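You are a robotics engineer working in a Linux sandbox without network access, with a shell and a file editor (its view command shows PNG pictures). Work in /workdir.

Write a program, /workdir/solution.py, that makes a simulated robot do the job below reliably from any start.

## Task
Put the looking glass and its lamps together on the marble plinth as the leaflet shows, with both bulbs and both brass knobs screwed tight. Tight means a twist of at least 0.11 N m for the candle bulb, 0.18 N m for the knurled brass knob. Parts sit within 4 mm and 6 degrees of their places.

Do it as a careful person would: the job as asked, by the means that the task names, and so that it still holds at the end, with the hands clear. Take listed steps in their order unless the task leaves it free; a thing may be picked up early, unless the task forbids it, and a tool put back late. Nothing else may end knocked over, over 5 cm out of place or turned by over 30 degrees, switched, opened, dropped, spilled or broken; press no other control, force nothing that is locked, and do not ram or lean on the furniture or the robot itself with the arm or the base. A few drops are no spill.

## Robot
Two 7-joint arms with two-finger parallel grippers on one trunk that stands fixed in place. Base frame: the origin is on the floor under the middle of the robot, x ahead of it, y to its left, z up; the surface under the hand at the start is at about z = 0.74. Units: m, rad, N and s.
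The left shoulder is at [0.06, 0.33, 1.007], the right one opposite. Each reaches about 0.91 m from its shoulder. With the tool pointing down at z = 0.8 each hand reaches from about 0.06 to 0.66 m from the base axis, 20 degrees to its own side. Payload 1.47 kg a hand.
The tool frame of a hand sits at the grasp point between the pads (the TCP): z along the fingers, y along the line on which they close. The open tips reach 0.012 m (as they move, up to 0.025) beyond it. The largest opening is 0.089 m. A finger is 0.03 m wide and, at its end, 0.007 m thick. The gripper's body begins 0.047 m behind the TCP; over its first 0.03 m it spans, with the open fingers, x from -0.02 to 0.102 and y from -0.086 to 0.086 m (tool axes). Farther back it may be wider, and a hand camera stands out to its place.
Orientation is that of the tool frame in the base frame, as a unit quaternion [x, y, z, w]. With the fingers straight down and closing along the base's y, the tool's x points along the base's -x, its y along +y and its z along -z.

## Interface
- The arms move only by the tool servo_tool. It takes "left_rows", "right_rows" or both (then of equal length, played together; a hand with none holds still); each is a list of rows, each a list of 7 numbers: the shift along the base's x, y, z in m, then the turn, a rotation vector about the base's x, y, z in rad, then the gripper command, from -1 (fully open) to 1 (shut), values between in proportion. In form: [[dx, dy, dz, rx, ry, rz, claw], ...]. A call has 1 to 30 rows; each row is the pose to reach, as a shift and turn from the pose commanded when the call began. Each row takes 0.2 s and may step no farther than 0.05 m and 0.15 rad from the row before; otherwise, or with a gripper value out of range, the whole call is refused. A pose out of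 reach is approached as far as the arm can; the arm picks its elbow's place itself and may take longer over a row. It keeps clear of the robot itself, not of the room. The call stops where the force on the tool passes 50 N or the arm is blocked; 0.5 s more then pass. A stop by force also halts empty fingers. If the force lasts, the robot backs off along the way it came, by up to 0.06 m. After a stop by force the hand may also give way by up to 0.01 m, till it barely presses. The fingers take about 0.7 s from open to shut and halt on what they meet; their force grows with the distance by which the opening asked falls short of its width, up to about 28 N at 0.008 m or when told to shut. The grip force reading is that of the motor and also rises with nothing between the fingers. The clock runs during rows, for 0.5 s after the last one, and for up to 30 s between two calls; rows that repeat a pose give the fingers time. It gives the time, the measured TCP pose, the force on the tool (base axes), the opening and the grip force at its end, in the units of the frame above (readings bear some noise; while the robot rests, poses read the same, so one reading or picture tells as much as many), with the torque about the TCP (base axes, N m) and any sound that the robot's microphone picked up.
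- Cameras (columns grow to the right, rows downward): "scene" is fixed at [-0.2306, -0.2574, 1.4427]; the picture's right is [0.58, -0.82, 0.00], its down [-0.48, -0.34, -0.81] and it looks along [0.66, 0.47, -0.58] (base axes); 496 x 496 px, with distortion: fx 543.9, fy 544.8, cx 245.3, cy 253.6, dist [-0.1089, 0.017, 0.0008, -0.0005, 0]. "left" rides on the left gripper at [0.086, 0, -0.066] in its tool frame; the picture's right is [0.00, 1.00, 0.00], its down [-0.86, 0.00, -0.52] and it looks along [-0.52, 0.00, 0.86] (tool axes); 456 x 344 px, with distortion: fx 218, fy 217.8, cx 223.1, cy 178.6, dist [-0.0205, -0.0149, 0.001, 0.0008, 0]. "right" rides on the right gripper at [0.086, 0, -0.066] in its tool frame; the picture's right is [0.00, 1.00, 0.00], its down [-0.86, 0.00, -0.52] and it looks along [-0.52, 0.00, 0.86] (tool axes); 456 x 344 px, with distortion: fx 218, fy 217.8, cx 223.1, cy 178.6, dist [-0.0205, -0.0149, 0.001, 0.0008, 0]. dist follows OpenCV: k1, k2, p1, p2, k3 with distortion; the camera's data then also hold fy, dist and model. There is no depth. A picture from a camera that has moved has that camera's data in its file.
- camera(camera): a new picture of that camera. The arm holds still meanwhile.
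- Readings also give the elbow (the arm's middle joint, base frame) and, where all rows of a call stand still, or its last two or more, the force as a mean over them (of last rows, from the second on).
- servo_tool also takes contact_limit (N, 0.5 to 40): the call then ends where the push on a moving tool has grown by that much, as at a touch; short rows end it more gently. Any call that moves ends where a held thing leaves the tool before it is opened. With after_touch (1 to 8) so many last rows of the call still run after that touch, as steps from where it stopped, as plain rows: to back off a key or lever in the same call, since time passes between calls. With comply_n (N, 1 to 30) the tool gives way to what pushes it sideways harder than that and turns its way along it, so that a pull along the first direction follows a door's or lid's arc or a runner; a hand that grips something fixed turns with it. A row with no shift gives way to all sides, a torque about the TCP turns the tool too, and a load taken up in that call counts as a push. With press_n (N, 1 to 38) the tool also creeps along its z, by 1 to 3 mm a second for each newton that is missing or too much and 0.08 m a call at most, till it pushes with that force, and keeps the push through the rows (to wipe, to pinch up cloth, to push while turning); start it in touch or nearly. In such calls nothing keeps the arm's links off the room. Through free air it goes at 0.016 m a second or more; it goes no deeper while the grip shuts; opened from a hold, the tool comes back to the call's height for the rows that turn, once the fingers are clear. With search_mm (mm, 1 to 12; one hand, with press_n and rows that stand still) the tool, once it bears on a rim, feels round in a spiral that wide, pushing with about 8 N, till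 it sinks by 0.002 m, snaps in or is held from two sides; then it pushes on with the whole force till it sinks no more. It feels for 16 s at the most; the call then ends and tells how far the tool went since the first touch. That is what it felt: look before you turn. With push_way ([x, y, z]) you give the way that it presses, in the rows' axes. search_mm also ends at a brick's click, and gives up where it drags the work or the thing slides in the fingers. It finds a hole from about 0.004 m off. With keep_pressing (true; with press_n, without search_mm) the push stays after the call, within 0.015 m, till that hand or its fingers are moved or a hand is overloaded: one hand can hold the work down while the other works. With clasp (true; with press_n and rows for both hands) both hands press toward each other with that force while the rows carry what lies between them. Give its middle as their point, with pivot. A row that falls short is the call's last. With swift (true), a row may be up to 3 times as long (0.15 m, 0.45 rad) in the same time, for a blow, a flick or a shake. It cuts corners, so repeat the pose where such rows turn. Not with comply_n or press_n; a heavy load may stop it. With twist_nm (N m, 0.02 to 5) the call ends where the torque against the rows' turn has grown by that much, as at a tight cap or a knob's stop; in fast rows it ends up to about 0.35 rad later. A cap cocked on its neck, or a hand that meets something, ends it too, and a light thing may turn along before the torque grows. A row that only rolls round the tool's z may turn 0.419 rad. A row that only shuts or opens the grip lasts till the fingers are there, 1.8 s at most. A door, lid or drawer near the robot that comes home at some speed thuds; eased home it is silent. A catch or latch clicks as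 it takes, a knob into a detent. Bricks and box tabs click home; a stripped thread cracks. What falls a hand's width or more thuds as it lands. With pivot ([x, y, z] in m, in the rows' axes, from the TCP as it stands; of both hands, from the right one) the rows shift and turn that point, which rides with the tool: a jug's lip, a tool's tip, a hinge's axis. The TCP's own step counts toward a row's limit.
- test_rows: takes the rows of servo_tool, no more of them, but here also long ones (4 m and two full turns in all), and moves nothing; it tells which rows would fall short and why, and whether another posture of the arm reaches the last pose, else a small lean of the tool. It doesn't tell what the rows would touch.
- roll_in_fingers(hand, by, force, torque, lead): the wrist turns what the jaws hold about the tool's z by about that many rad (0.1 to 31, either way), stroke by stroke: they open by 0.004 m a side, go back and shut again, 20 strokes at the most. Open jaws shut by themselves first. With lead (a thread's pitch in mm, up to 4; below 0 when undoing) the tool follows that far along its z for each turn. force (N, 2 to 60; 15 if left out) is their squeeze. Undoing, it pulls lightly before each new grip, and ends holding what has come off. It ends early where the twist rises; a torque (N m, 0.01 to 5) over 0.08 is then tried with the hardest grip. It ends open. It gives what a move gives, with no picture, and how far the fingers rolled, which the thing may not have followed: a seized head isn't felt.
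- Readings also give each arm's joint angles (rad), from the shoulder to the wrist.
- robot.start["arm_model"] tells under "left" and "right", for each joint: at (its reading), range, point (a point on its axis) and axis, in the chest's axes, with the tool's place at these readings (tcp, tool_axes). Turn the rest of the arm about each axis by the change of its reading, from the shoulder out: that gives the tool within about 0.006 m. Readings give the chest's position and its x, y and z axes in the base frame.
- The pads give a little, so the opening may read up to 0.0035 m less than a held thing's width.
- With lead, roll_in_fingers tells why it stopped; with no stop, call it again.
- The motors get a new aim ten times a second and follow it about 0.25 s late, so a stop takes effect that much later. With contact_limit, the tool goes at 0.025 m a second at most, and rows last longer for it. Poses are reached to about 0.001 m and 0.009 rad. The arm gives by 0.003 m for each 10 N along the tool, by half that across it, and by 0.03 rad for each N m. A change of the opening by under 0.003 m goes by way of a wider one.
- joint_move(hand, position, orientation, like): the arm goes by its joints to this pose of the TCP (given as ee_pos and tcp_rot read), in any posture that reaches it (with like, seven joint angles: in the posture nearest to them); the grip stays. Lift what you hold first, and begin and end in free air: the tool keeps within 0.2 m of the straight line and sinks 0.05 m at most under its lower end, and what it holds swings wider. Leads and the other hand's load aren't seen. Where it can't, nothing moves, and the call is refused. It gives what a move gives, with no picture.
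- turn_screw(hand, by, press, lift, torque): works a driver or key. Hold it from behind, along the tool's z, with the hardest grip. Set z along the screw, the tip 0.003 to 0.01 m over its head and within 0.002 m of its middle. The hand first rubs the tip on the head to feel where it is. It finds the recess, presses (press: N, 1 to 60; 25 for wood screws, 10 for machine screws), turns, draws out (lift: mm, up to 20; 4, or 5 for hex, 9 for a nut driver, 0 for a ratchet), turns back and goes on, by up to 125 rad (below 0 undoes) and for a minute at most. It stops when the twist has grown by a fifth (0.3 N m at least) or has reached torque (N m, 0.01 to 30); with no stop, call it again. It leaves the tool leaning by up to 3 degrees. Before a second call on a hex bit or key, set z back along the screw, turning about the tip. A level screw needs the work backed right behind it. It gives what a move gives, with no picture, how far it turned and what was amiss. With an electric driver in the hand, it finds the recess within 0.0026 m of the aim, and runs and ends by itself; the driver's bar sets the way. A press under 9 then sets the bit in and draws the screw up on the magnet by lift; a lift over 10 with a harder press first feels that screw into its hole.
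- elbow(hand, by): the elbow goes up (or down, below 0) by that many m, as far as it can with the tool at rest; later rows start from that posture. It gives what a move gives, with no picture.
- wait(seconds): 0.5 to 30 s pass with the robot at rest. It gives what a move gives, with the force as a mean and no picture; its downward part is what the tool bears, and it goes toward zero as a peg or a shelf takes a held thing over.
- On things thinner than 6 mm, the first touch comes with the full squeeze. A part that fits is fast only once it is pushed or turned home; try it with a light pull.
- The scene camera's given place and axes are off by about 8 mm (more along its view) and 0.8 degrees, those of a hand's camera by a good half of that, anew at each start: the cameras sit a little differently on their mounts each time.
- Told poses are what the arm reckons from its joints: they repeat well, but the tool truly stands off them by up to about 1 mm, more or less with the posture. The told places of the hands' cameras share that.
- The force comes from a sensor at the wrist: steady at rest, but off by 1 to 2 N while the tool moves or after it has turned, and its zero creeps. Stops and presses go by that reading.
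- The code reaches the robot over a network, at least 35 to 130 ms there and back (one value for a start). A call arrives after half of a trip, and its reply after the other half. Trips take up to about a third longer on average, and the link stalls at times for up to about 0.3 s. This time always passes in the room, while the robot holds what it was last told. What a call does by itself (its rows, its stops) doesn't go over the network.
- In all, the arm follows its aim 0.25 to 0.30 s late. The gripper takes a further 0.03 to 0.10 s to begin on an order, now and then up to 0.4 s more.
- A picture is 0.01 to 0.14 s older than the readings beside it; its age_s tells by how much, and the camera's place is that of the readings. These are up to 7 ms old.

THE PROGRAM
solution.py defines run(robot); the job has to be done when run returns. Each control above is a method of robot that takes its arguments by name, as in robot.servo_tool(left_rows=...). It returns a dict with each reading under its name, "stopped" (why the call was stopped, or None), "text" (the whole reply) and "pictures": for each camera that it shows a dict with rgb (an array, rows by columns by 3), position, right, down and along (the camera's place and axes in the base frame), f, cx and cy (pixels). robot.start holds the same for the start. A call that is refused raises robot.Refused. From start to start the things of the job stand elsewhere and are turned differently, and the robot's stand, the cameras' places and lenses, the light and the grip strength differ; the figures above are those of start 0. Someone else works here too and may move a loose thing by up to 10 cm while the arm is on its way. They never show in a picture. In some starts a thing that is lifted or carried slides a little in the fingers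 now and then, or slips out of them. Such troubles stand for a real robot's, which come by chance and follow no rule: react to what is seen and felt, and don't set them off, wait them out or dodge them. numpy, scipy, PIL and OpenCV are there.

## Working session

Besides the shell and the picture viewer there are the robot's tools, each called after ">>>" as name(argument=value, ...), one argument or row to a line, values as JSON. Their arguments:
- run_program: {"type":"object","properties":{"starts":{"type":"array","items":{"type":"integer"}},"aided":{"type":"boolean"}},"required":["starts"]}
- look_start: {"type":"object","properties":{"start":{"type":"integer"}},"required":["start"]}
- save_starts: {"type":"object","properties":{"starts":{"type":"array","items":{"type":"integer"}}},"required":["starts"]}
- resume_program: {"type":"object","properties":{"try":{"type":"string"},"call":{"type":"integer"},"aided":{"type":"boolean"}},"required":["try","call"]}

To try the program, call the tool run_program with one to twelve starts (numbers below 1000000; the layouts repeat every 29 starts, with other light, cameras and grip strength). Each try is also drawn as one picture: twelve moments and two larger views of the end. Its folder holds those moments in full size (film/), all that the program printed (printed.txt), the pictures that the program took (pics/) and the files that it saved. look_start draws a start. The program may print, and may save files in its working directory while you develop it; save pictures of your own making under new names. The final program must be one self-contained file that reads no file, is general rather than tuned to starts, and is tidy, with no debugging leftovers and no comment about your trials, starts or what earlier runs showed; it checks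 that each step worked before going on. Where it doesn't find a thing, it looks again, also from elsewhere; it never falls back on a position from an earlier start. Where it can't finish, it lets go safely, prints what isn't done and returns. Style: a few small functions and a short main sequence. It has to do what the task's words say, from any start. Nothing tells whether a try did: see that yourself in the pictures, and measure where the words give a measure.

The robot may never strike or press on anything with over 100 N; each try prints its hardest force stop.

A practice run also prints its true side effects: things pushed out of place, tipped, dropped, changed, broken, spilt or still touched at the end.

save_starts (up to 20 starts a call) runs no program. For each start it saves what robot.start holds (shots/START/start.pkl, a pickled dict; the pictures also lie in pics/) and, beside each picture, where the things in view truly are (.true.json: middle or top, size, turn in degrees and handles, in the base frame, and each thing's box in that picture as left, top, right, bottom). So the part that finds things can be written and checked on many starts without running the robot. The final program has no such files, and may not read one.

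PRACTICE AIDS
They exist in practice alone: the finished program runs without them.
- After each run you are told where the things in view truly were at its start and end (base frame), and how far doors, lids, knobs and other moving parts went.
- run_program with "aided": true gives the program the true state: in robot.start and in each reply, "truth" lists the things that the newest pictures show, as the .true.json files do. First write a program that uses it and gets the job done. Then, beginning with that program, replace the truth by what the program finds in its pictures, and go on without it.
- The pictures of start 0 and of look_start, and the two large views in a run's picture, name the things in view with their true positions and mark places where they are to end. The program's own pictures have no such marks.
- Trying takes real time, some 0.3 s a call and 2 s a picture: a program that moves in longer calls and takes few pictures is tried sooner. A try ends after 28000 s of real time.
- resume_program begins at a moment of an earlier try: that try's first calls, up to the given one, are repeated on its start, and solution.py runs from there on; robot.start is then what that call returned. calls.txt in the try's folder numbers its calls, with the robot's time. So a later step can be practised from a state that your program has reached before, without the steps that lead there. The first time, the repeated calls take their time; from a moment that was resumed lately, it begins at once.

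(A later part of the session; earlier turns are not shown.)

View /workdir/v/a.png

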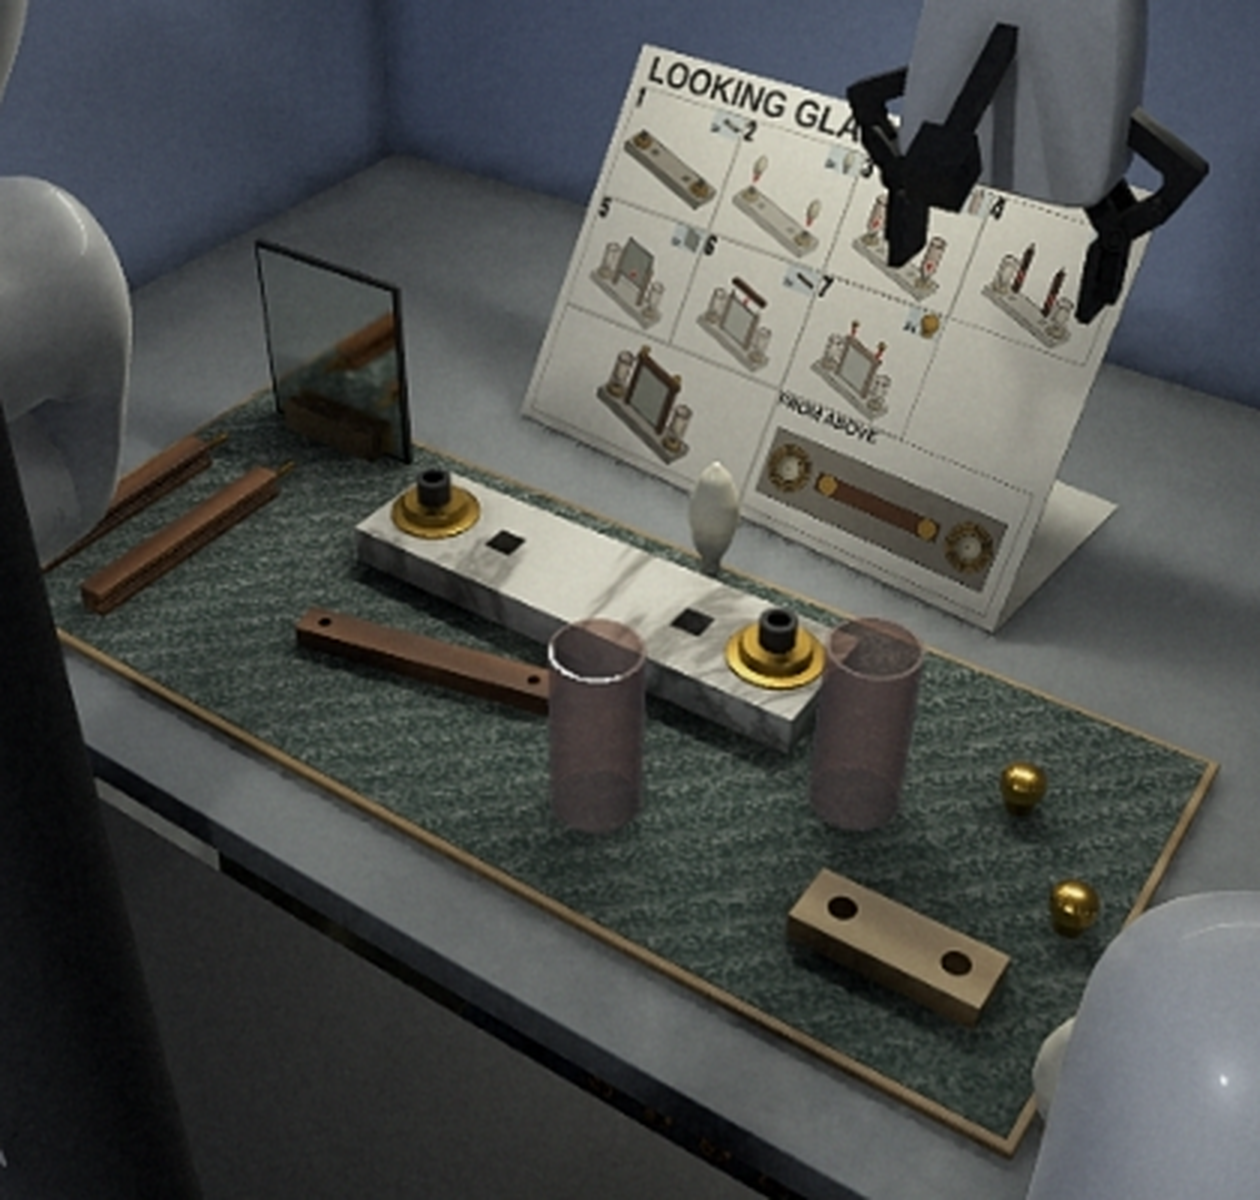

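```bash
cd /workdir; cat > dev/lay.py <<'E'
import json,glob,pickle
import numpy as np
for s in range(31):
    T={}
    for c in ['scene','left','right']:
        for t in json.load(open(f'shots/{s}/pics/000_{c}.true.json'))['things']:
            T[(t['name'],tuple(t.get('centre',t.get('top',[0,0,0]))))]=t
    st=pickle.load(open(f'shots/{s}/start.pkl','rb'))
    print('==',s,np.round(st['left_ee_pos'],2),np.round(st['right_ee_pos'],2),st['chest position'][2],st['pictures']['scene']['position'].round(2),st['pictures']['scene']['rgb'].shape[:2],st['pictures']['left']['rgb'].shape[:2],st['pictures']['left']['f'])
    out=[]
    for k,t in sorted(T.items()):
        if 'foot_top_z' not in t: out.append(str({a:b for a,b in t.items() if a!='box'})); continue
        n=k[0].split()[-1]
        if n in('post','board','pane') and s>8: continue
        out.append(f"{n} {t['centre'][0]:.3f},{t['centre'][1]:.3f}"+(f",{t['foot_top_z'][0]:.3f}" if t['foot_top_z'][0]!=.748 else '')+(f" y{t['yaw']:.0f}" if n not in('bulb','knob','shade') else '')+(f" T{t['tilt']}" if t['tilt'] and n!='post' else ''))
    if s>5: print('; '.join(out))
E
python dev/lay.py
```

```text
== 0 [0.25 0.68 1.08] [ 0.46 -0.02  1.08] 1.0069 [-0.23 -0.26  1.44] (496, 496) (344, 456) 218.0
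== 1 [0.43 0.17 1.  ] [ 0.36 -0.16  1.09] 1.0069 [ 0.17 -0.67  1.44] (496, 496) (344, 456) 218.0
== 2 [0.38 0.11 1.07] [ 0.41 -0.21  1.08] 1.0071 [-0.08 -0.36  1.45] (496, 496) (344, 456) 218.0
== 3 [0.43 0.25 1.09] [ 0.44 -0.15  1.01] 1.0072 [-0.12 -0.74  2.25] (496, 496) (344, 456) 218.0
== 4 [0.37 0.12 1.09] [ 0.41 -0.2   1.06] 1.007 [ 0.14 -1.02  2.08] (496, 496) (344, 456) 218.0
== 5 [0.42 0.2  1.02] [ 0.37 -0.13  1.08] 1.007 [ 0.18 -0.61  1.45] (496, 496) (344, 456) 218.0
== 6 [0.42 0.2  1.07] [ 0.44 -0.14  1.02] 1.0071 [ 0.02 -0.35  1.68] (496, 496) (344, 456) 218.0
bulb 0.320,-0.198,0.722 T78; bulb 0.464,-0.027; shade 0.264,0.027; shade 0.409,-0.272,0.729 T90; board 0.405,0.218,0.740 y-90; post 0.375,0.498 y-90; post 0.375,0.568 y-90; knob 0.446,0.429; knob 0.624,0.213,0.732 T111; leaflet 0.734,0.220,0.740 y-94; plinth 0.465,0.218 y-90; {'name': 'pink t-shirt', 'centre': [0.684, -0.306, 0.781], 'corners': [[0.587, -0.234, 0.757], [0.631, -0.378, 0.75], [0.788, -0.37, 0.756], [0.741, -0.228, 0.761]], 'top_z': 0.872, 'own_corners': [[0.765, -0.309, 0.745], [0.679, -0.329, 0.746], [0.663, -0.224, 0.755], [0.742, -0.365, 0.75]], 'lies_open': 0.16, 'neck': [0.589, -0.252, 0.745]}; tub 0.690,-0.302,0.740 y90; rail 0.254,0.212 y77; pane 0.535,0.503 y-90
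== 7 [0.41 0.22 1.02] [ 0.44 -0.13  1.01] 1.007 [0.12 0.23 1.79] (496, 496) (344, 456) 218.0
bulb 0.221,0.120,0.740; bulb 0.315,-0.235; shade 0.408,-0.235; shade 0.545,-0.103; board 0.405,0.118,0.740 y-90; post 0.375,0.398 y-90; post 0.375,0.468 y-90; knob 0.382,-0.332,0.740; knob 0.389,0.249; leaflet 0.742,0.101,0.740 y-101; plinth 0.465,0.118 y-90; {'name': 'pink t-shirt', 'centre': [0.684, -0.406, 0.781], 'corners': [[0.586, -0.334, 0.757], [0.631, -0.478, 0.75], [0.787, -0.47, 0.756], [0.741, -0.328, 0.761]], 'top_z': 0.872, 'own_corners': [[0.765, -0.41, 0.745], [0.679, -0.429, 0.746], [0.663, -0.324, 0.755], [0.742, -0.465, 0.75]], 'lies_open': 0.16, 'neck': [0.589, -0.353, 0.745]}; tub 0.690,-0.402,0.740 y90; rail 0.298,0.248 y-99; pane 0.535,0.403 y-90
== 8 [0.43 0.16 1.05] [ 0.48 -0.24  1.01] 1.0069 [0.24 0.05 1.84] (496, 496) (344, 456) 218.0
bulb 0.309,-0.164; bulb 0.403,-0.279,0.740; shade 0.433,-0.184; shade 0.580,-0.173; board 0.455,0.118,0.740 y-90; post 0.425,0.398 y-90; post 0.425,0.468 y-90; knob 0.352,0.059; knob 0.398,0.000; leaflet 0.774,0.219,0.740 y-84; plinth 0.515,0.118 y-90; {'name': 'pink t-shirt', 'centre': [0.734, -0.406, 0.781], 'corners': [[0.636, -0.334, 0.757], [0.681, -0.478, 0.75], [0.837, -0.47, 0.756], [0.791, -0.328, 0.761]], 'top_z': 0.872, 'own_corners': [[0.815, -0.41, 0.745], [0.729, -0.429, 0.746], [0.713, -0.324, 0.755], [0.792, -0.465, 0.75]], 'lies_open': 0.16, 'neck': [0.639, -0.353, 0.745]}; tub 0.740,-0.402,0.740 y90; rail 0.414,0.210 y-92; pane 0.585,0.403 y-90
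== 9 [0.39 0.26 1.08] [ 0.37 -0.12  1.08] 1.0069 [-0.03  0.02  1.48] (496, 496) (344, 456) 218.0
bulb 0.386,-0.086; bulb 0.535,-0.189,0.740; shade 0.250,0.105; shade 0.434,-0.260,0.735 T90; knob 0.371,0.172; knob 0.555,0.028; leaflet 0.695,0.159,0.740 y-91; plinth 0.465,0.218 y-90; rail 0.276,0.285 y-99
== 10 [0.38 0.11 1.06] [ 0.39 -0.25  1.06] 1.0071 [ 0.01 -0.42  1.53] (496, 496) (344, 456) 218.0
bulb 0.305,-0.260; bulb 0.532,-0.247; shade 0.395,-0.243; shade 0.483,-0.154; knob 0.273,0.045; knob 0.517,-0.083; leaflet 0.724,0.085,0.740 y-96; plinth 0.465,0.118 y-90; {'name': 'pink t-shirt', 'centre': [0.684, -0.406, 0.781], 'corners': [[0.587, -0.334, 0.757], [0.631, -0.478, 0.75], [0.788, -0.47, 0.756], [0.741, -0.328, 0.761]], 'top_z': 0.872, 'own_corners': [[0.765, -0.409, 0.745], [0.679, -0.429, 0.746], [0.664, -0.324, 0.755], [0.742, -0.465, 0.75]], 'lies_open': 0.16, 'neck': [0.589, -0.352, 0.745]}; tub 0.690,-0.402,0.740 y90; rail 0.393,0.265 y90
== 11 [0.46 0.27 1.  ] [ 0.38 -0.11  1.07] 1.0071 [-0.12 -0.29  1.51] (496, 496) (344, 456) 218.0
bulb 0.275,-0.017,0.740; bulb 0.497,-0.219; shade 0.448,-0.089; shade 0.646,-0.116,0.740; knob 0.273,0.047,0.740; knob 0.345,0.118; leaflet 0.785,0.156,0.740 y-102; plinth 0.515,0.168 y-90; rail 0.333,0.276 y-117
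== 12 [0.44 0.16 1.02] [ 0.42 -0.18  1.07] 1.0069 [ 0.18 -0.77  1.16] (496, 496) (344, 456) 218.0
bulb 0.371,-0.249; bulb 0.445,-0.119; shade 0.516,-0.195; shade 0.601,-0.109; knob 0.321,-0.005; knob 0.431,-0.328,0.740; leaflet 0.766,0.072,0.740 y-87; plinth 0.515,0.118 y-90; rail 0.340,0.152 y-8
== 13 [0.38 0.11 1.08] [ 0.41 -0.21  1.07] 1.0069 [0.34 0.66 1.63] (496, 496) (344, 456) 218.0
bulb 0.417,-0.125; bulb 0.729,-0.174,0.740; shade 0.595,-0.313,0.740; shade 0.601,-0.162; knob 0.373,0.315,0.740; knob 0.534,-0.129; plinth 0.615,0.168 y-90; rail 0.508,0.226 y100
== 14 [0.4  0.24 1.06] [ 0.45 -0.12  1.06] 1.0068 [-0.09 -0.27  1.55] (496, 496) (344, 456) 218.0
bulb 0.337,-0.012,0.740; bulb 0.467,0.011; shade 0.368,-0.093; shade 0.475,-0.275,0.740; knob 0.359,-0.269,0.740; knob 0.392,-0.004; plinth 0.565,0.168 y-90; rail 0.430,0.294 y-109
== 15 [0.46 0.28 1.03] [ 0.38 -0.11  1.07] 1.0069 [ 0.11 -0.72  1.1 ] (496, 496) (344, 456) 218.0
bulb 0.302,0.091; bulb 0.563,-0.236,0.740; shade 0.321,-0.127; shade 0.478,-0.082; knob 0.360,-0.232,0.740; knob 0.435,0.176; leaflet 0.753,0.152,0.740 y-87; plinth 0.515,0.168 y-90; rail 0.341,-0.015 y5
== 16 [0.46 0.21 1.08] [ 0.44 -0.15  1.01] 1.0068 [0.08 0.3  2.16] (496, 496) (344, 456) 218.0
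bulb 0.326,-0.036; bulb 0.406,0.125; shade 0.369,-0.321,0.740; shade 0.443,-0.118; knob 0.419,0.013; knob 0.515,-0.261; leaflet 0.752,0.219,0.740 y-86; plinth 0.515,0.118 y-90; rail 0.307,0.132 y-70
== 17 [0.46 0.26 1.01] [ 0.44 -0.14  1.02] 1.0072 [0.28 0.21 1.8 ] (496, 496) (344, 456) 218.0
bulb 0.522,-0.202,0.740; bulb 0.674,-0.040,0.740; shade 0.456,0.263; shade 0.641,-0.153; knob 0.350,-0.120; knob 0.367,0.356; leaflet 0.803,0.255,0.740 y-96; plinth 0.565,0.218 y-90; {'name': 'pink t-shirt', 'centre': [0.784, -0.306, 0.781], 'corners': [[0.686, -0.234, 0.757], [0.731, -0.378, 0.75], [0.887, -0.37, 0.756], [0.841, -0.228, 0.761]], 'top_z': 0.872, 'own_corners': [[0.865, -0.31, 0.745], [0.779, -0.329, 0.746], [0.763, -0.224, 0.755], [0.842, -0.365, 0.75]], 'lies_open': 0.16, 'neck': [0.689, -0.253, 0.745]}; rail 0.416,0.070 y-37
== 18 [0.38 0.26 1.11] [ 0.46 -0.07  1.  ] 1.0071 [0.05 0.36 2.12] (496, 496) (344, 456) 218.0
bulb 0.250,-0.157; bulb 0.558,0.112; shade 0.388,-0.044; shade 0.552,0.045; knob 0.247,0.254; knob 0.307,-0.295,0.731 T70; leaflet 0.721,0.059,0.740 y-94; plinth 0.465,0.168 y-90; {'name': 'pink t-shirt', 'centre': [0.684, -0.356, 0.781], 'corners': [[0.587, -0.284, 0.757], [0.631, -0.428, 0.75], [0.788, -0.42, 0.756], [0.741, -0.278, 0.761]], 'top_z': 0.872, 'own_corners': [[0.765, -0.359, 0.745], [0.679, -0.379, 0.746], [0.664, -0.274, 0.755], [0.742, -0.415, 0.75]], 'lies_open': 0.16, 'neck': [0.589, -0.302, 0.745]}; tub 0.690,-0.352,0.740 y90; rail 0.355,0.258 y-70
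== 19 [0.43 0.17 1.04] [ 0.43 -0.16  1.02] 1.007 [ 0.03 -0.11  2.15] (496, 496) (344, 456) 218.0
bulb 0.265,-0.076; bulb 0.531,-0.181; shade 0.252,-0.198; shade 0.414,-0.080; knob 0.374,0.396; knob 0.381,0.275; leaflet 0.724,0.238,0.740 y-87; plinth 0.465,0.168 y-90; {'name': 'pink t-shirt', 'centre': [0.684, -0.356, 0.781], 'corners': [[0.587, -0.284, 0.757], [0.631, -0.428, 0.75], [0.788, -0.42, 0.756], [0.741, -0.278, 0.761]], 'top_z': 0.872, 'own_corners': [[0.765, -0.359, 0.745], [0.679, -0.379, 0.746], [0.664, -0.274, 0.755], [0.742, -0.415, 0.75]], 'lies_open': 0.16, 'neck': [0.589, -0.302, 0.745]}; tub 0.690,-0.352,0.740 y90; rail 0.317,0.140 y108
== 20 [0.42 0.2  1.04] [ 0.43 -0.16  1.02] 1.007 [ 0.12 -0.97  1.54] (496, 496) (344, 456) 218.0
bulb 0.277,-0.114,0.740; bulb 0.392,-0.240; shade 0.418,0.018; shade 0.571,-0.249; knob 0.296,0.016; knob 0.324,0.100; leaflet 0.775,0.121,0.740 y-82; plinth 0.515,0.118 y-90; rail 0.352,0.264 y50
== 21 [0.44 0.27 1.06] [ 0.44 -0.16  1.07] 1.007 [ 0.15 -0.93  1.52] (496, 496) (344, 456) 218.0
bulb 0.603,0.037; bulb 0.657,-0.031,0.724 T61; shade 0.422,-0.210; shade 0.565,-0.134; knob 0.303,0.061; knob 0.312,-0.057; leaflet 0.764,0.125,0.740 y-87; plinth 0.515,0.118 y-90; rail 0.348,0.301 y-176
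== 22 [0.41 0.22 1.08] [ 0.42 -0.19  1.04] 1.0068 [0.26 0.16 1.78] (496, 496) (344, 456) 218.0
bulb 0.414,0.024; bulb 0.605,-0.054; shade 0.427,-0.226; shade 0.500,-0.106; knob 0.298,-0.200; knob 0.638,-0.174,0.740; leaflet 0.768,0.117,0.740 y-94; plinth 0.515,0.118 y-90; rail 0.318,0.083 y94
== 23 [0.42 0.19 1.05] [ 0.37 -0.14  1.09] 1.0069 [0.17 0.26 1.8 ] (496, 496) (344, 456) 218.0
bulb 0.248,-0.165; bulb 0.597,-0.122,0.740; shade 0.356,-0.220; shade 0.523,-0.116; knob 0.345,0.258; knob 0.541,-0.190; leaflet 0.722,0.201,0.740 y-97; plinth 0.465,0.168 y-90; rail 0.383,0.072 y-86
== 24 [0.43 0.16 1.04] [ 0.42 -0.2   1.06] 1.0068 [ 0.1  -0.29  1.66] (496, 496) (344, 456) 218.0
bulb 0.411,-0.174; bulb 0.466,-0.097; shade 0.480,-0.250; shade 0.578,-0.220; knob 0.282,-0.269,0.740; knob 0.422,0.240; leaflet 0.757,0.092,0.740 y-92; plinth 0.515,0.118 y-90; rail 0.401,0.023 y99
== 25 [0.42 0.19 1.08] [ 0.43 -0.17  1.  ] 1.0071 [ 0.08 -0.07  2.19] (496, 496) (344, 456) 218.0
bulb 0.313,-0.212; bulb 0.428,-0.113; shade 0.383,-0.019; shade 0.505,-0.370,0.729 T90; knob 0.419,0.265; knob 0.656,0.082,0.740 T180; leaflet 0.771,0.020,0.740 y-85; plinth 0.515,0.118 y-90; {'name': 'pink t-shirt', 'centre': [0.734, -0.406, 0.781], 'corners': [[0.637, -0.334, 0.757], [0.681, -0.478, 0.75], [0.838, -0.47, 0.756], [0.791, -0.327, 0.761]], 'top_z': 0.872, 'own_corners': [[0.815, -0.409, 0.745], [0.729, -0.429, 0.746], [0.714, -0.324, 0.755], [0.792, -0.465, 0.75]], 'lies_open': 0.16, 'neck': [0.639, -0.352, 0.745]}; tub 0.740,-0.402,0.740 y90; rail 0.367,0.115 y180
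== 26 [0.48 0.23 1.  ] [ 0.43 -0.16  1.05] 1.0071 [-0.   -0.35  1.64] (496, 496) (344, 456) 218.0
bulb 0.273,-0.148; bulb 0.371,0.151; shade 0.385,-0.301,0.740; shade 0.547,-0.101; knob 0.398,-0.035; knob 0.550,0.212; leaflet 0.710,0.188,0.740 y-90; plinth 0.465,0.168 y-90; {'name': 'pink t-shirt', 'centre': [0.684, -0.356, 0.781], 'corners': [[0.587, -0.284, 0.757], [0.631, -0.428, 0.75], [0.788, -0.42, 0.756], [0.741, -0.278, 0.761]], 'top_z': 0.872, 'own_corners': [[0.765, -0.359, 0.745], [0.679, -0.379, 0.746], [0.664, -0.274, 0.755], [0.742, -0.415, 0.75]], 'lies_open': 0.16, 'neck': [0.589, -0.302, 0.745]}; tub 0.690,-0.352,0.740 y90; rail 0.260,0.260 y-55
== 27 [0.37 0.12 1.09] [ 0.42 -0.19  1.05] 1.0072 [-0.14 -0.03  2.12] (496, 496) (344, 456) 218.0
bulb 0.276,-0.032; bulb 0.329,-0.099; shade 0.333,-0.354,0.729 T90; shade 0.489,-0.179; knob 0.231,-0.174,0.740; knob 0.252,-0.258; leaflet 0.736,0.134,0.740 y-91; plinth 0.465,0.118 y-90; {'name': 'pink t-shirt', 'centre': [0.684, -0.406, 0.781], 'corners': [[0.587, -0.334, 0.757], [0.631, -0.478, 0.75], [0.788, -0.47, 0.756], [0.741, -0.328, 0.761]], 'top_z': 0.872, 'own_corners': [[0.765, -0.409, 0.745], [0.679, -0.429, 0.746], [0.664, -0.324, 0.755], [0.742, -0.465, 0.75]], 'lies_open': 0.16, 'neck': [0.589, -0.352, 0.745]}; tub 0.690,-0.402,0.740 y90; rail 0.303,0.254 y103
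== 28 [0.52 0.33 1.04] [ 0.38 -0.1   1.09] 1.007 [ 0.21 -0.6   1.38] (496, 496) (344, 456) 218.0
bulb 0.587,-0.029; bulb 0.663,-0.130; shade 0.409,0.039; shade 0.598,-0.251,0.740; knob 0.706,0.330; knob 0.711,0.256; leaflet 0.884,0.287,0.740 y-86; plinth 0.615,0.218 y-90; rail 0.446,0.160 y-1
== 29 [0.36 0.29 1.08] [ 0.46 -0.    1.04] 1.0072 [0.16 0.13 1.79] (496, 496) (344, 456) 218.0
bulb 0.269,-0.183,0.740; bulb 0.546,0.178; shade 0.326,0.123; shade 0.413,0.000; knob 0.391,-0.141; knob 0.460,-0.083; leaflet 0.719,0.194,0.740 y-96; plinth 0.465,0.218 y-90; rail 0.360,0.276 y102
== 30 [0.42 0.2  1.09] [ 0.38 -0.11  1.09] 1.0071 [0.23 0.27 1.81] (496, 496) (344, 456) 218.0
bulb 0.411,-0.068; bulb 0.607,-0.237; shade 0.300,-0.028; shade 0.547,-0.119; knob 0.405,-0.344,0.734 T73; knob 0.481,-0.241; plinth 0.515,0.118 y-90; rail 0.374,0.136 y-139
```

```bash
cd /workdir; python -c "
from PIL import Image,ImageDraw
for k in range(2):
    M=Image.new('RGB',(5*400,3*400))
    for i in range(15):
        im=Image.open(f'shots/{k*15+i}/pics/000_scene.png').resize((400,400),Image.LANCZOS); ImageDraw.Draw(im).text((4,4),str(k*15+i),fill='yellow')
        M.paste(im,(i%5*400,i//5*400))
    M.save(f'v/m{k}.jpg',quality=90)
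"
```

```text
(no output)
```

View /workdir/v/m0.jpg

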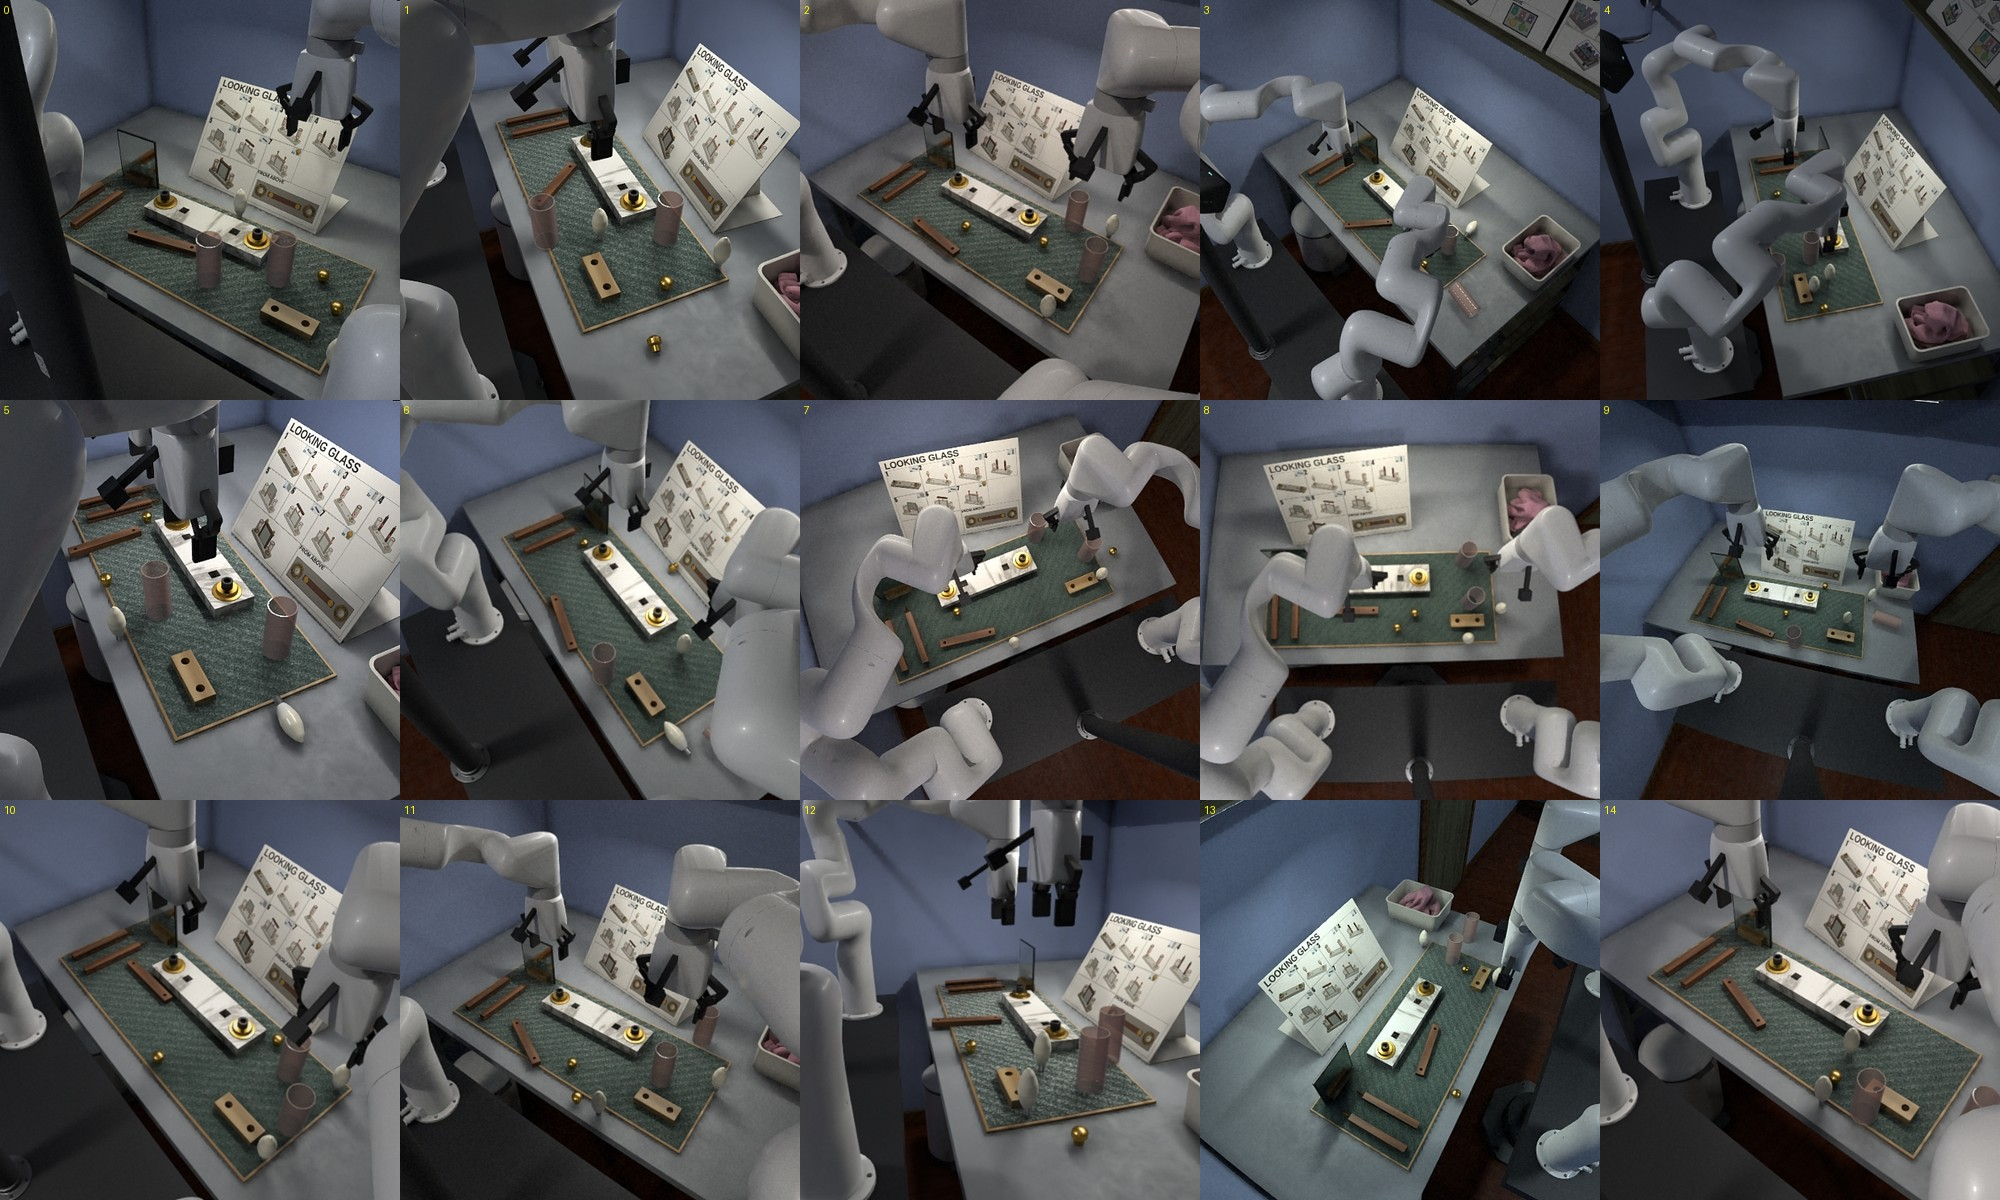

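View /workdir/v/m1.jpg

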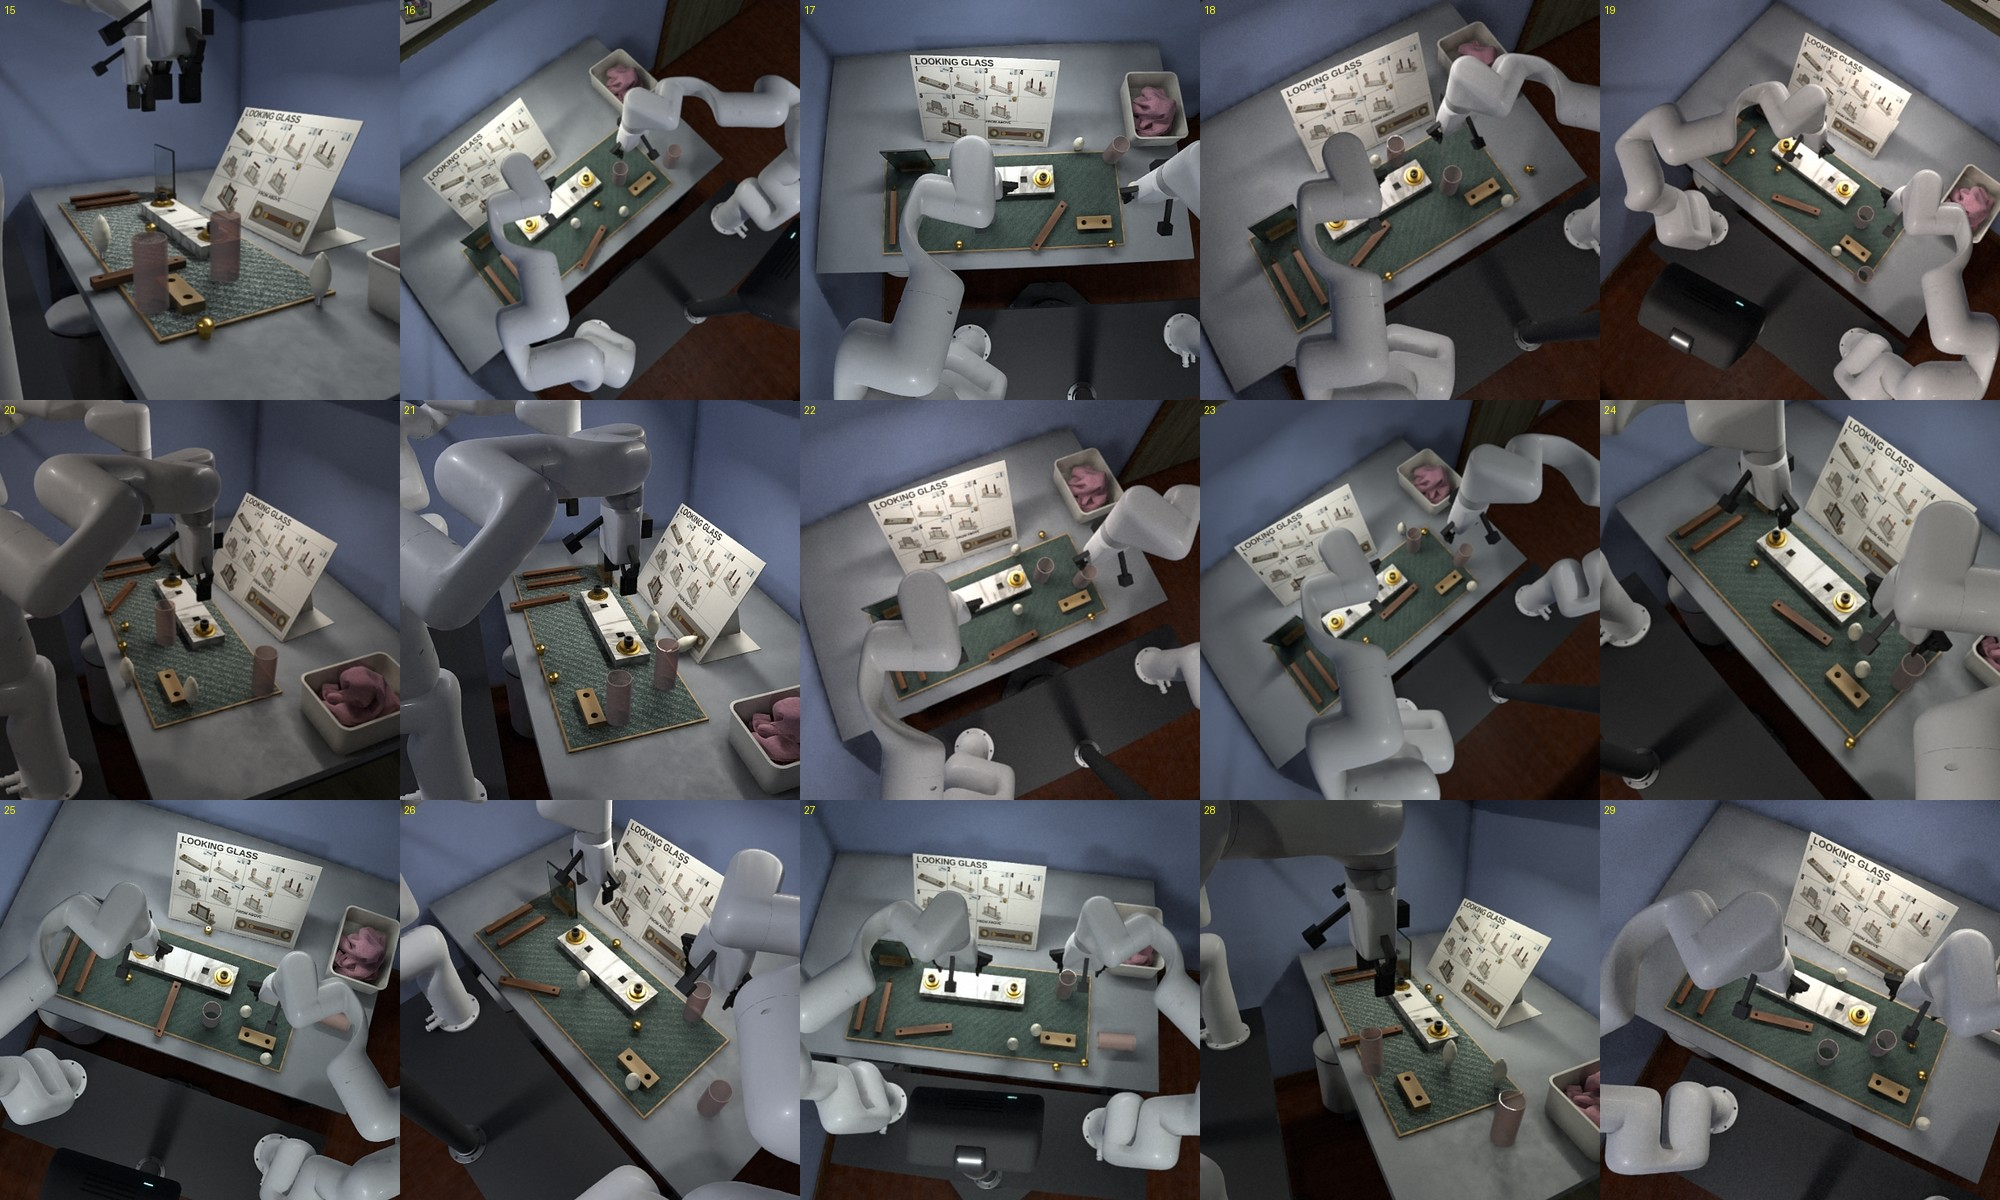

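```bash
cd /workdir; cat > dev/lib0.py <<'E'
import numpy as np
from scipy.spatial.transform import Rotation as Rot
DOWN = np.diag([-1., 1., -1.])
def rot(axis, deg): return Rot.from_euler(axis, deg, degrees=True).as_matrix()
class Bot:
    def __init__(s, robot): s.r = robot; s.last = robot.start
    def pose(s, h): return np.array(s.last[h+'_ee_pos']), Rot.from_quat(s.last[h+'_tcp_rot']).as_matrix()
    def go(s, h, p, R, claw=-1, step=0.045, **kw):
        for _ in range(4):
            p0, R0 = s.pose(h)
            d = np.array(p)-p0; w = Rot.from_matrix(R@R0.T).as_rotvec()
            n = int(max(np.linalg.norm(d)/step, np.linalg.norm(w)/0.14))+1
            rows = [[*(d*(i+1)/n), *(w*(i+1)/n), claw] for i in range(min(n,30))]
            s.last = s.r.servo_tool(**{h+'_rows': [[float(x) for x in r] for r in rows]}, **kw)
            if n<=30 or s.last['stopped']: break
        p0,R0=s.pose(h)
        print(h,'go',np.round(p,3),'err',np.round(p0-p,4),np.round(Rot.from_matrix(R@R0.T).magnitude(),4),s.last['stopped'],s.last[h+'_joint angles'], list(s.last['pictures']))
        return s.last
E
cat dev/lib0.py > solution.py; cat >> solution.py <<'E'
import time, os
def run(robot):
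    b=Bot(robot)
    print(os.getcwd(), [k for k in dir(robot) if not k.startswith('_')])
    print(robot.start.get('truth'))
    def shot(h,p,R):
        t=time.time()
        r=b.go(h,p,R); t1=time.time(); c=robot.camera(camera=h); print('real',t1-t,time.time()-t1); return r,c
    r,c=shot('right',[0.56,0.12,0.99],rot('y',-25)@DOWN)
    print(r['text']); print(c['text']); print(list(c))
    shot('right',[0.62,0.12,1.0],rot('y',-25)@DOWN)
    shot('right',[0.62,0.27,1.0],rot('y',-25)@DOWN)
    shot('right',[0.59,0.20,0.9],rot('y',-15)@DOWN)
    shot('right',[0.5,0.09,0.92],DOWN)
    shot('right',[0.5,0.11,0.84],DOWN)
    b.go('right',[0.5,0.11,0.95],DOWN)
    b.go('right',[0.45,-0.11,0.95],DOWN)
    shot('right',[0.45,-0.11,0.82],DOWN)
    b.go('right',[0.35,-0.3,1.0],DOWN)
    shot('left',[0.40,0.53,0.95],DOWN)
    shot('left',[0.46,0.53,0.81],DOWN)
    shot('left',[0.28,0.53,0.81],DOWN)
    shot('left',[0.30,0.54,0.81],rot('z',-90)@DOWN)
    shot('left',[0.42,0.54,0.81],rot('z',-90)@DOWN)
    shot('left',[0.42,0.54,0.95],rot('z',-90)@DOWN)
    shot('left',[0.535,0.54,0.95],rot('z',-90)@DOWN)
    shot('left',[0.46,0.3,0.95],DOWN)
    shot('left',[0.5,0.3,0.84],DOWN)
    shot('left',[0.38,0.28,0.82],DOWN)
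E
```

```text
(no output)
```

>>> run_program(
  starts=[0],
  aided=true,
)

```text
start 0: the program ran to its end; ended at 39 s after 37 calls; force stops 0; side effects: none; picture: runs/003_start0/film.png
truly, at the start (base frame, m): frosted lamp shade middle [0.326, 0.123, 0.805], turned -113.0 degrees; grooved post middle [0.375, 0.568, 0.758], turned -90.0 degrees; frosted lamp shade middle [0.413, 0.0, 0.805], turned 95.0 degrees; grooved post middle [0.375, 0.498, 0.758], turned -90.0 degrees; two-sided mirror pane middle [0.535, 0.503, 0.823], turned -90.0 degrees; top rail middle [0.36, 0.276, 0.756], turned 102.0 degrees; candle bulb middle [0.546, 0.178, 0.794], turned 65.0 degrees; knurled brass knob middle [0.391, -0.141, 0.762], turned -78.0 degrees; candle bulb middle [0.269, -0.183, 0.786], turned -145.0 degrees; knurled brass knob middle [0.46, -0.083, 0.762], turned -58.0 degrees; marble plinth middle [0.465, 0.218, 0.778], turned -90.0 degrees; green felt board middle [0.405, 0.218, 0.756], turned -90.0 degrees; looking glass leaflet middle [0.719, 0.194, 0.873], turned -96.0 degrees
truly, at the end (base frame, m): frosted lamp shade middle [0.326, 0.123, 0.805], turned -113.0 degrees; grooved post middle [0.375, 0.568, 0.758], turned -90.0 degrees; frosted lamp shade middle [0.413, 0.0, 0.805], turned 95.0 degrees; grooved post middle [0.375, 0.498, 0.758], turned -90.0 degrees; two-sided mirror pane middle [0.535, 0.503, 0.823], turned -90.0 degrees; top rail middle [0.36, 0.276, 0.756], turned 102.0 degrees; candle bulb middle [0.546, 0.178, 0.794], turned 65.0 degrees; knurled brass knob middle [0.391, -0.141, 0.762], turned -78.0 degrees; candle bulb middle [0.269, -0.183, 0.786], turned -145.0 degrees; knurled brass knob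 middle [0.46, -0.083, 0.762], turned -58.0 degrees; green felt board middle [0.405, 0.218, 0.756], turned -90.0 degrees; marble plinth middle [0.465, 0.218, 0.778], turned -90.0 degrees; looking glass leaflet middle [0.719, 0.194, 0.873], turned -96.0 degrees; pink t-shirt middle [0.684, -0.306, 0.781], its own corners (two of the hem, then the upper outer ends) [[0.765, -0.31, 0.745], [0.679, -0.329, 0.746], [0.663, -0.224, 0.755], [0.742, -0.365, 0.75]], the middle of its top edge [0.589, -0.253, 0.745], 16% lying open; small washing tub middle [0.69, -0.302, 0.785], turned 90.0 degrees
623
right go [0.5  0.09 0.92] err [-0.0004  0.0003 -0.0003] 0.0045 None [0.557, 0.524, 0.269, 1.485, -0.148, 1.155, -2.292] []
real 1.5956571102142334 0.5399255752563477
right go [0.5  0.11 0.84] err [0.0008 0.0007 0.0006] 0.006 None [0.583, 0.661, 0.264, 1.501, -0.185, 1.004, -2.25] []
real 0.9636878967285156 0.8002440929412842
right go [0.5  0.11 0.95] err [-0.0004 -0.0015 -0.0003] 0.0049 None [0.574, 0.56, 0.295, 1.346, -0.164, 1.264, -2.265] []
right go [ 0.45 -0.11  0.95] err [ 0.0006  0.0006 -0.0005] 0.0045 None [0.271, -0.051, 0.237, 2.15, 0.019, 1.042, -2.642] []
right go [ 0.45 -0.11  0.82] err [ 0.0004 -0.0001  0.0004] 0.0049 None [0.278, 0.164, 0.236, 2.313, -0.066, 0.667, -2.576] []
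real 1.7064812183380127 0.8182353973388672
right go [ 0.35 -0.3   1.  ] err [-0.001  -0.0003  0.0001] 0.0066 None [0.241, -0.661, -0.112, 2.52, -0.07, 1.274, -2.967] []
left go [0.4  0.53 0.95] err [-0.0002 -0.0006  0.0002] 0.002 None [-1.443, -0.358, 0.843, 2.327, 0.298, 1.08, 2.363] []
real 1.590282678604126 0.6197333335876465
left go [0.46 0.53 0.81] err [0.     0.0004 0.0001] 0.0028 None [-1.377, 0.302, 0.911, 2.306, -0.38, 0.686, 2.953] []
real 1.2968626022338867 0.780083179473877
left go [0.28 0.53 0.81] err [0.0001 0.0004 0.0004] 0.0102 None [-1.468, -0.379, 0.819, 2.833, 0.485, 0.621, 2.053] []
real 1.4109866619110107 0.5403990745544434
left go [0.3  0.54 0.81] err [ 0.0003  0.0002 -0.0003] 0.0032 None [-1.269, -0.227, 0.59, 2.766, 0.227, 0.579, 0.691] []
real 2.3998124599456787 0.8427071571350098
left go [0.42 0.54 0.81] err [-0.0004  0.     -0.0007] 0.0047 None [-1.227, 0.134, 0.691, 2.428, -0.154, 0.62, 1.159] []
real 0.9549362659454346 0.5314786434173584
left go [0.42 0.54 0.95] err [ 0.0001 -0.0007  0.0006] 0.0085 None [-1.267, -0.215, 0.705, 2.265, 0.157, 1.038, 0.922] []
real 1.155888319015503 1.0377459526062012
left go [0.535 0.54  0.95 ] err [ 0.0004  0.0004 -0.0008] 0.008 None [-1.134, 0.253, 0.785, 1.861, -0.201, 1.112, 1.292] []
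real 1.00468111038208 0.6043260097503662
left go [0.46 0.3  0.95] err [-0.0008  0.0003  0.0006] 0.006 None [-1.014, -0.41, 0.995, 2.3, 0.38, 1.101, 2.908] []
real 2.198259115219116 0.7708971500396729
left go [0.5  0.3  0.84] err [ 0.0001 -0.0011  0.0002] 0.006 None [-1.759, -0.428, 1.798, 2.293, 0.576, 0.834, 2.784] []
real 1.152543067932129 0.6173858642578125
left go [0.38 0.28 0.82] err [ 0.      0.001  -0.0004] 0.0072 None [-1.005, -0.553, 1.237, 2.705, 0.771, 0.791, 2.73] []
real 1.0408833026885986 0.5140078067779541
```

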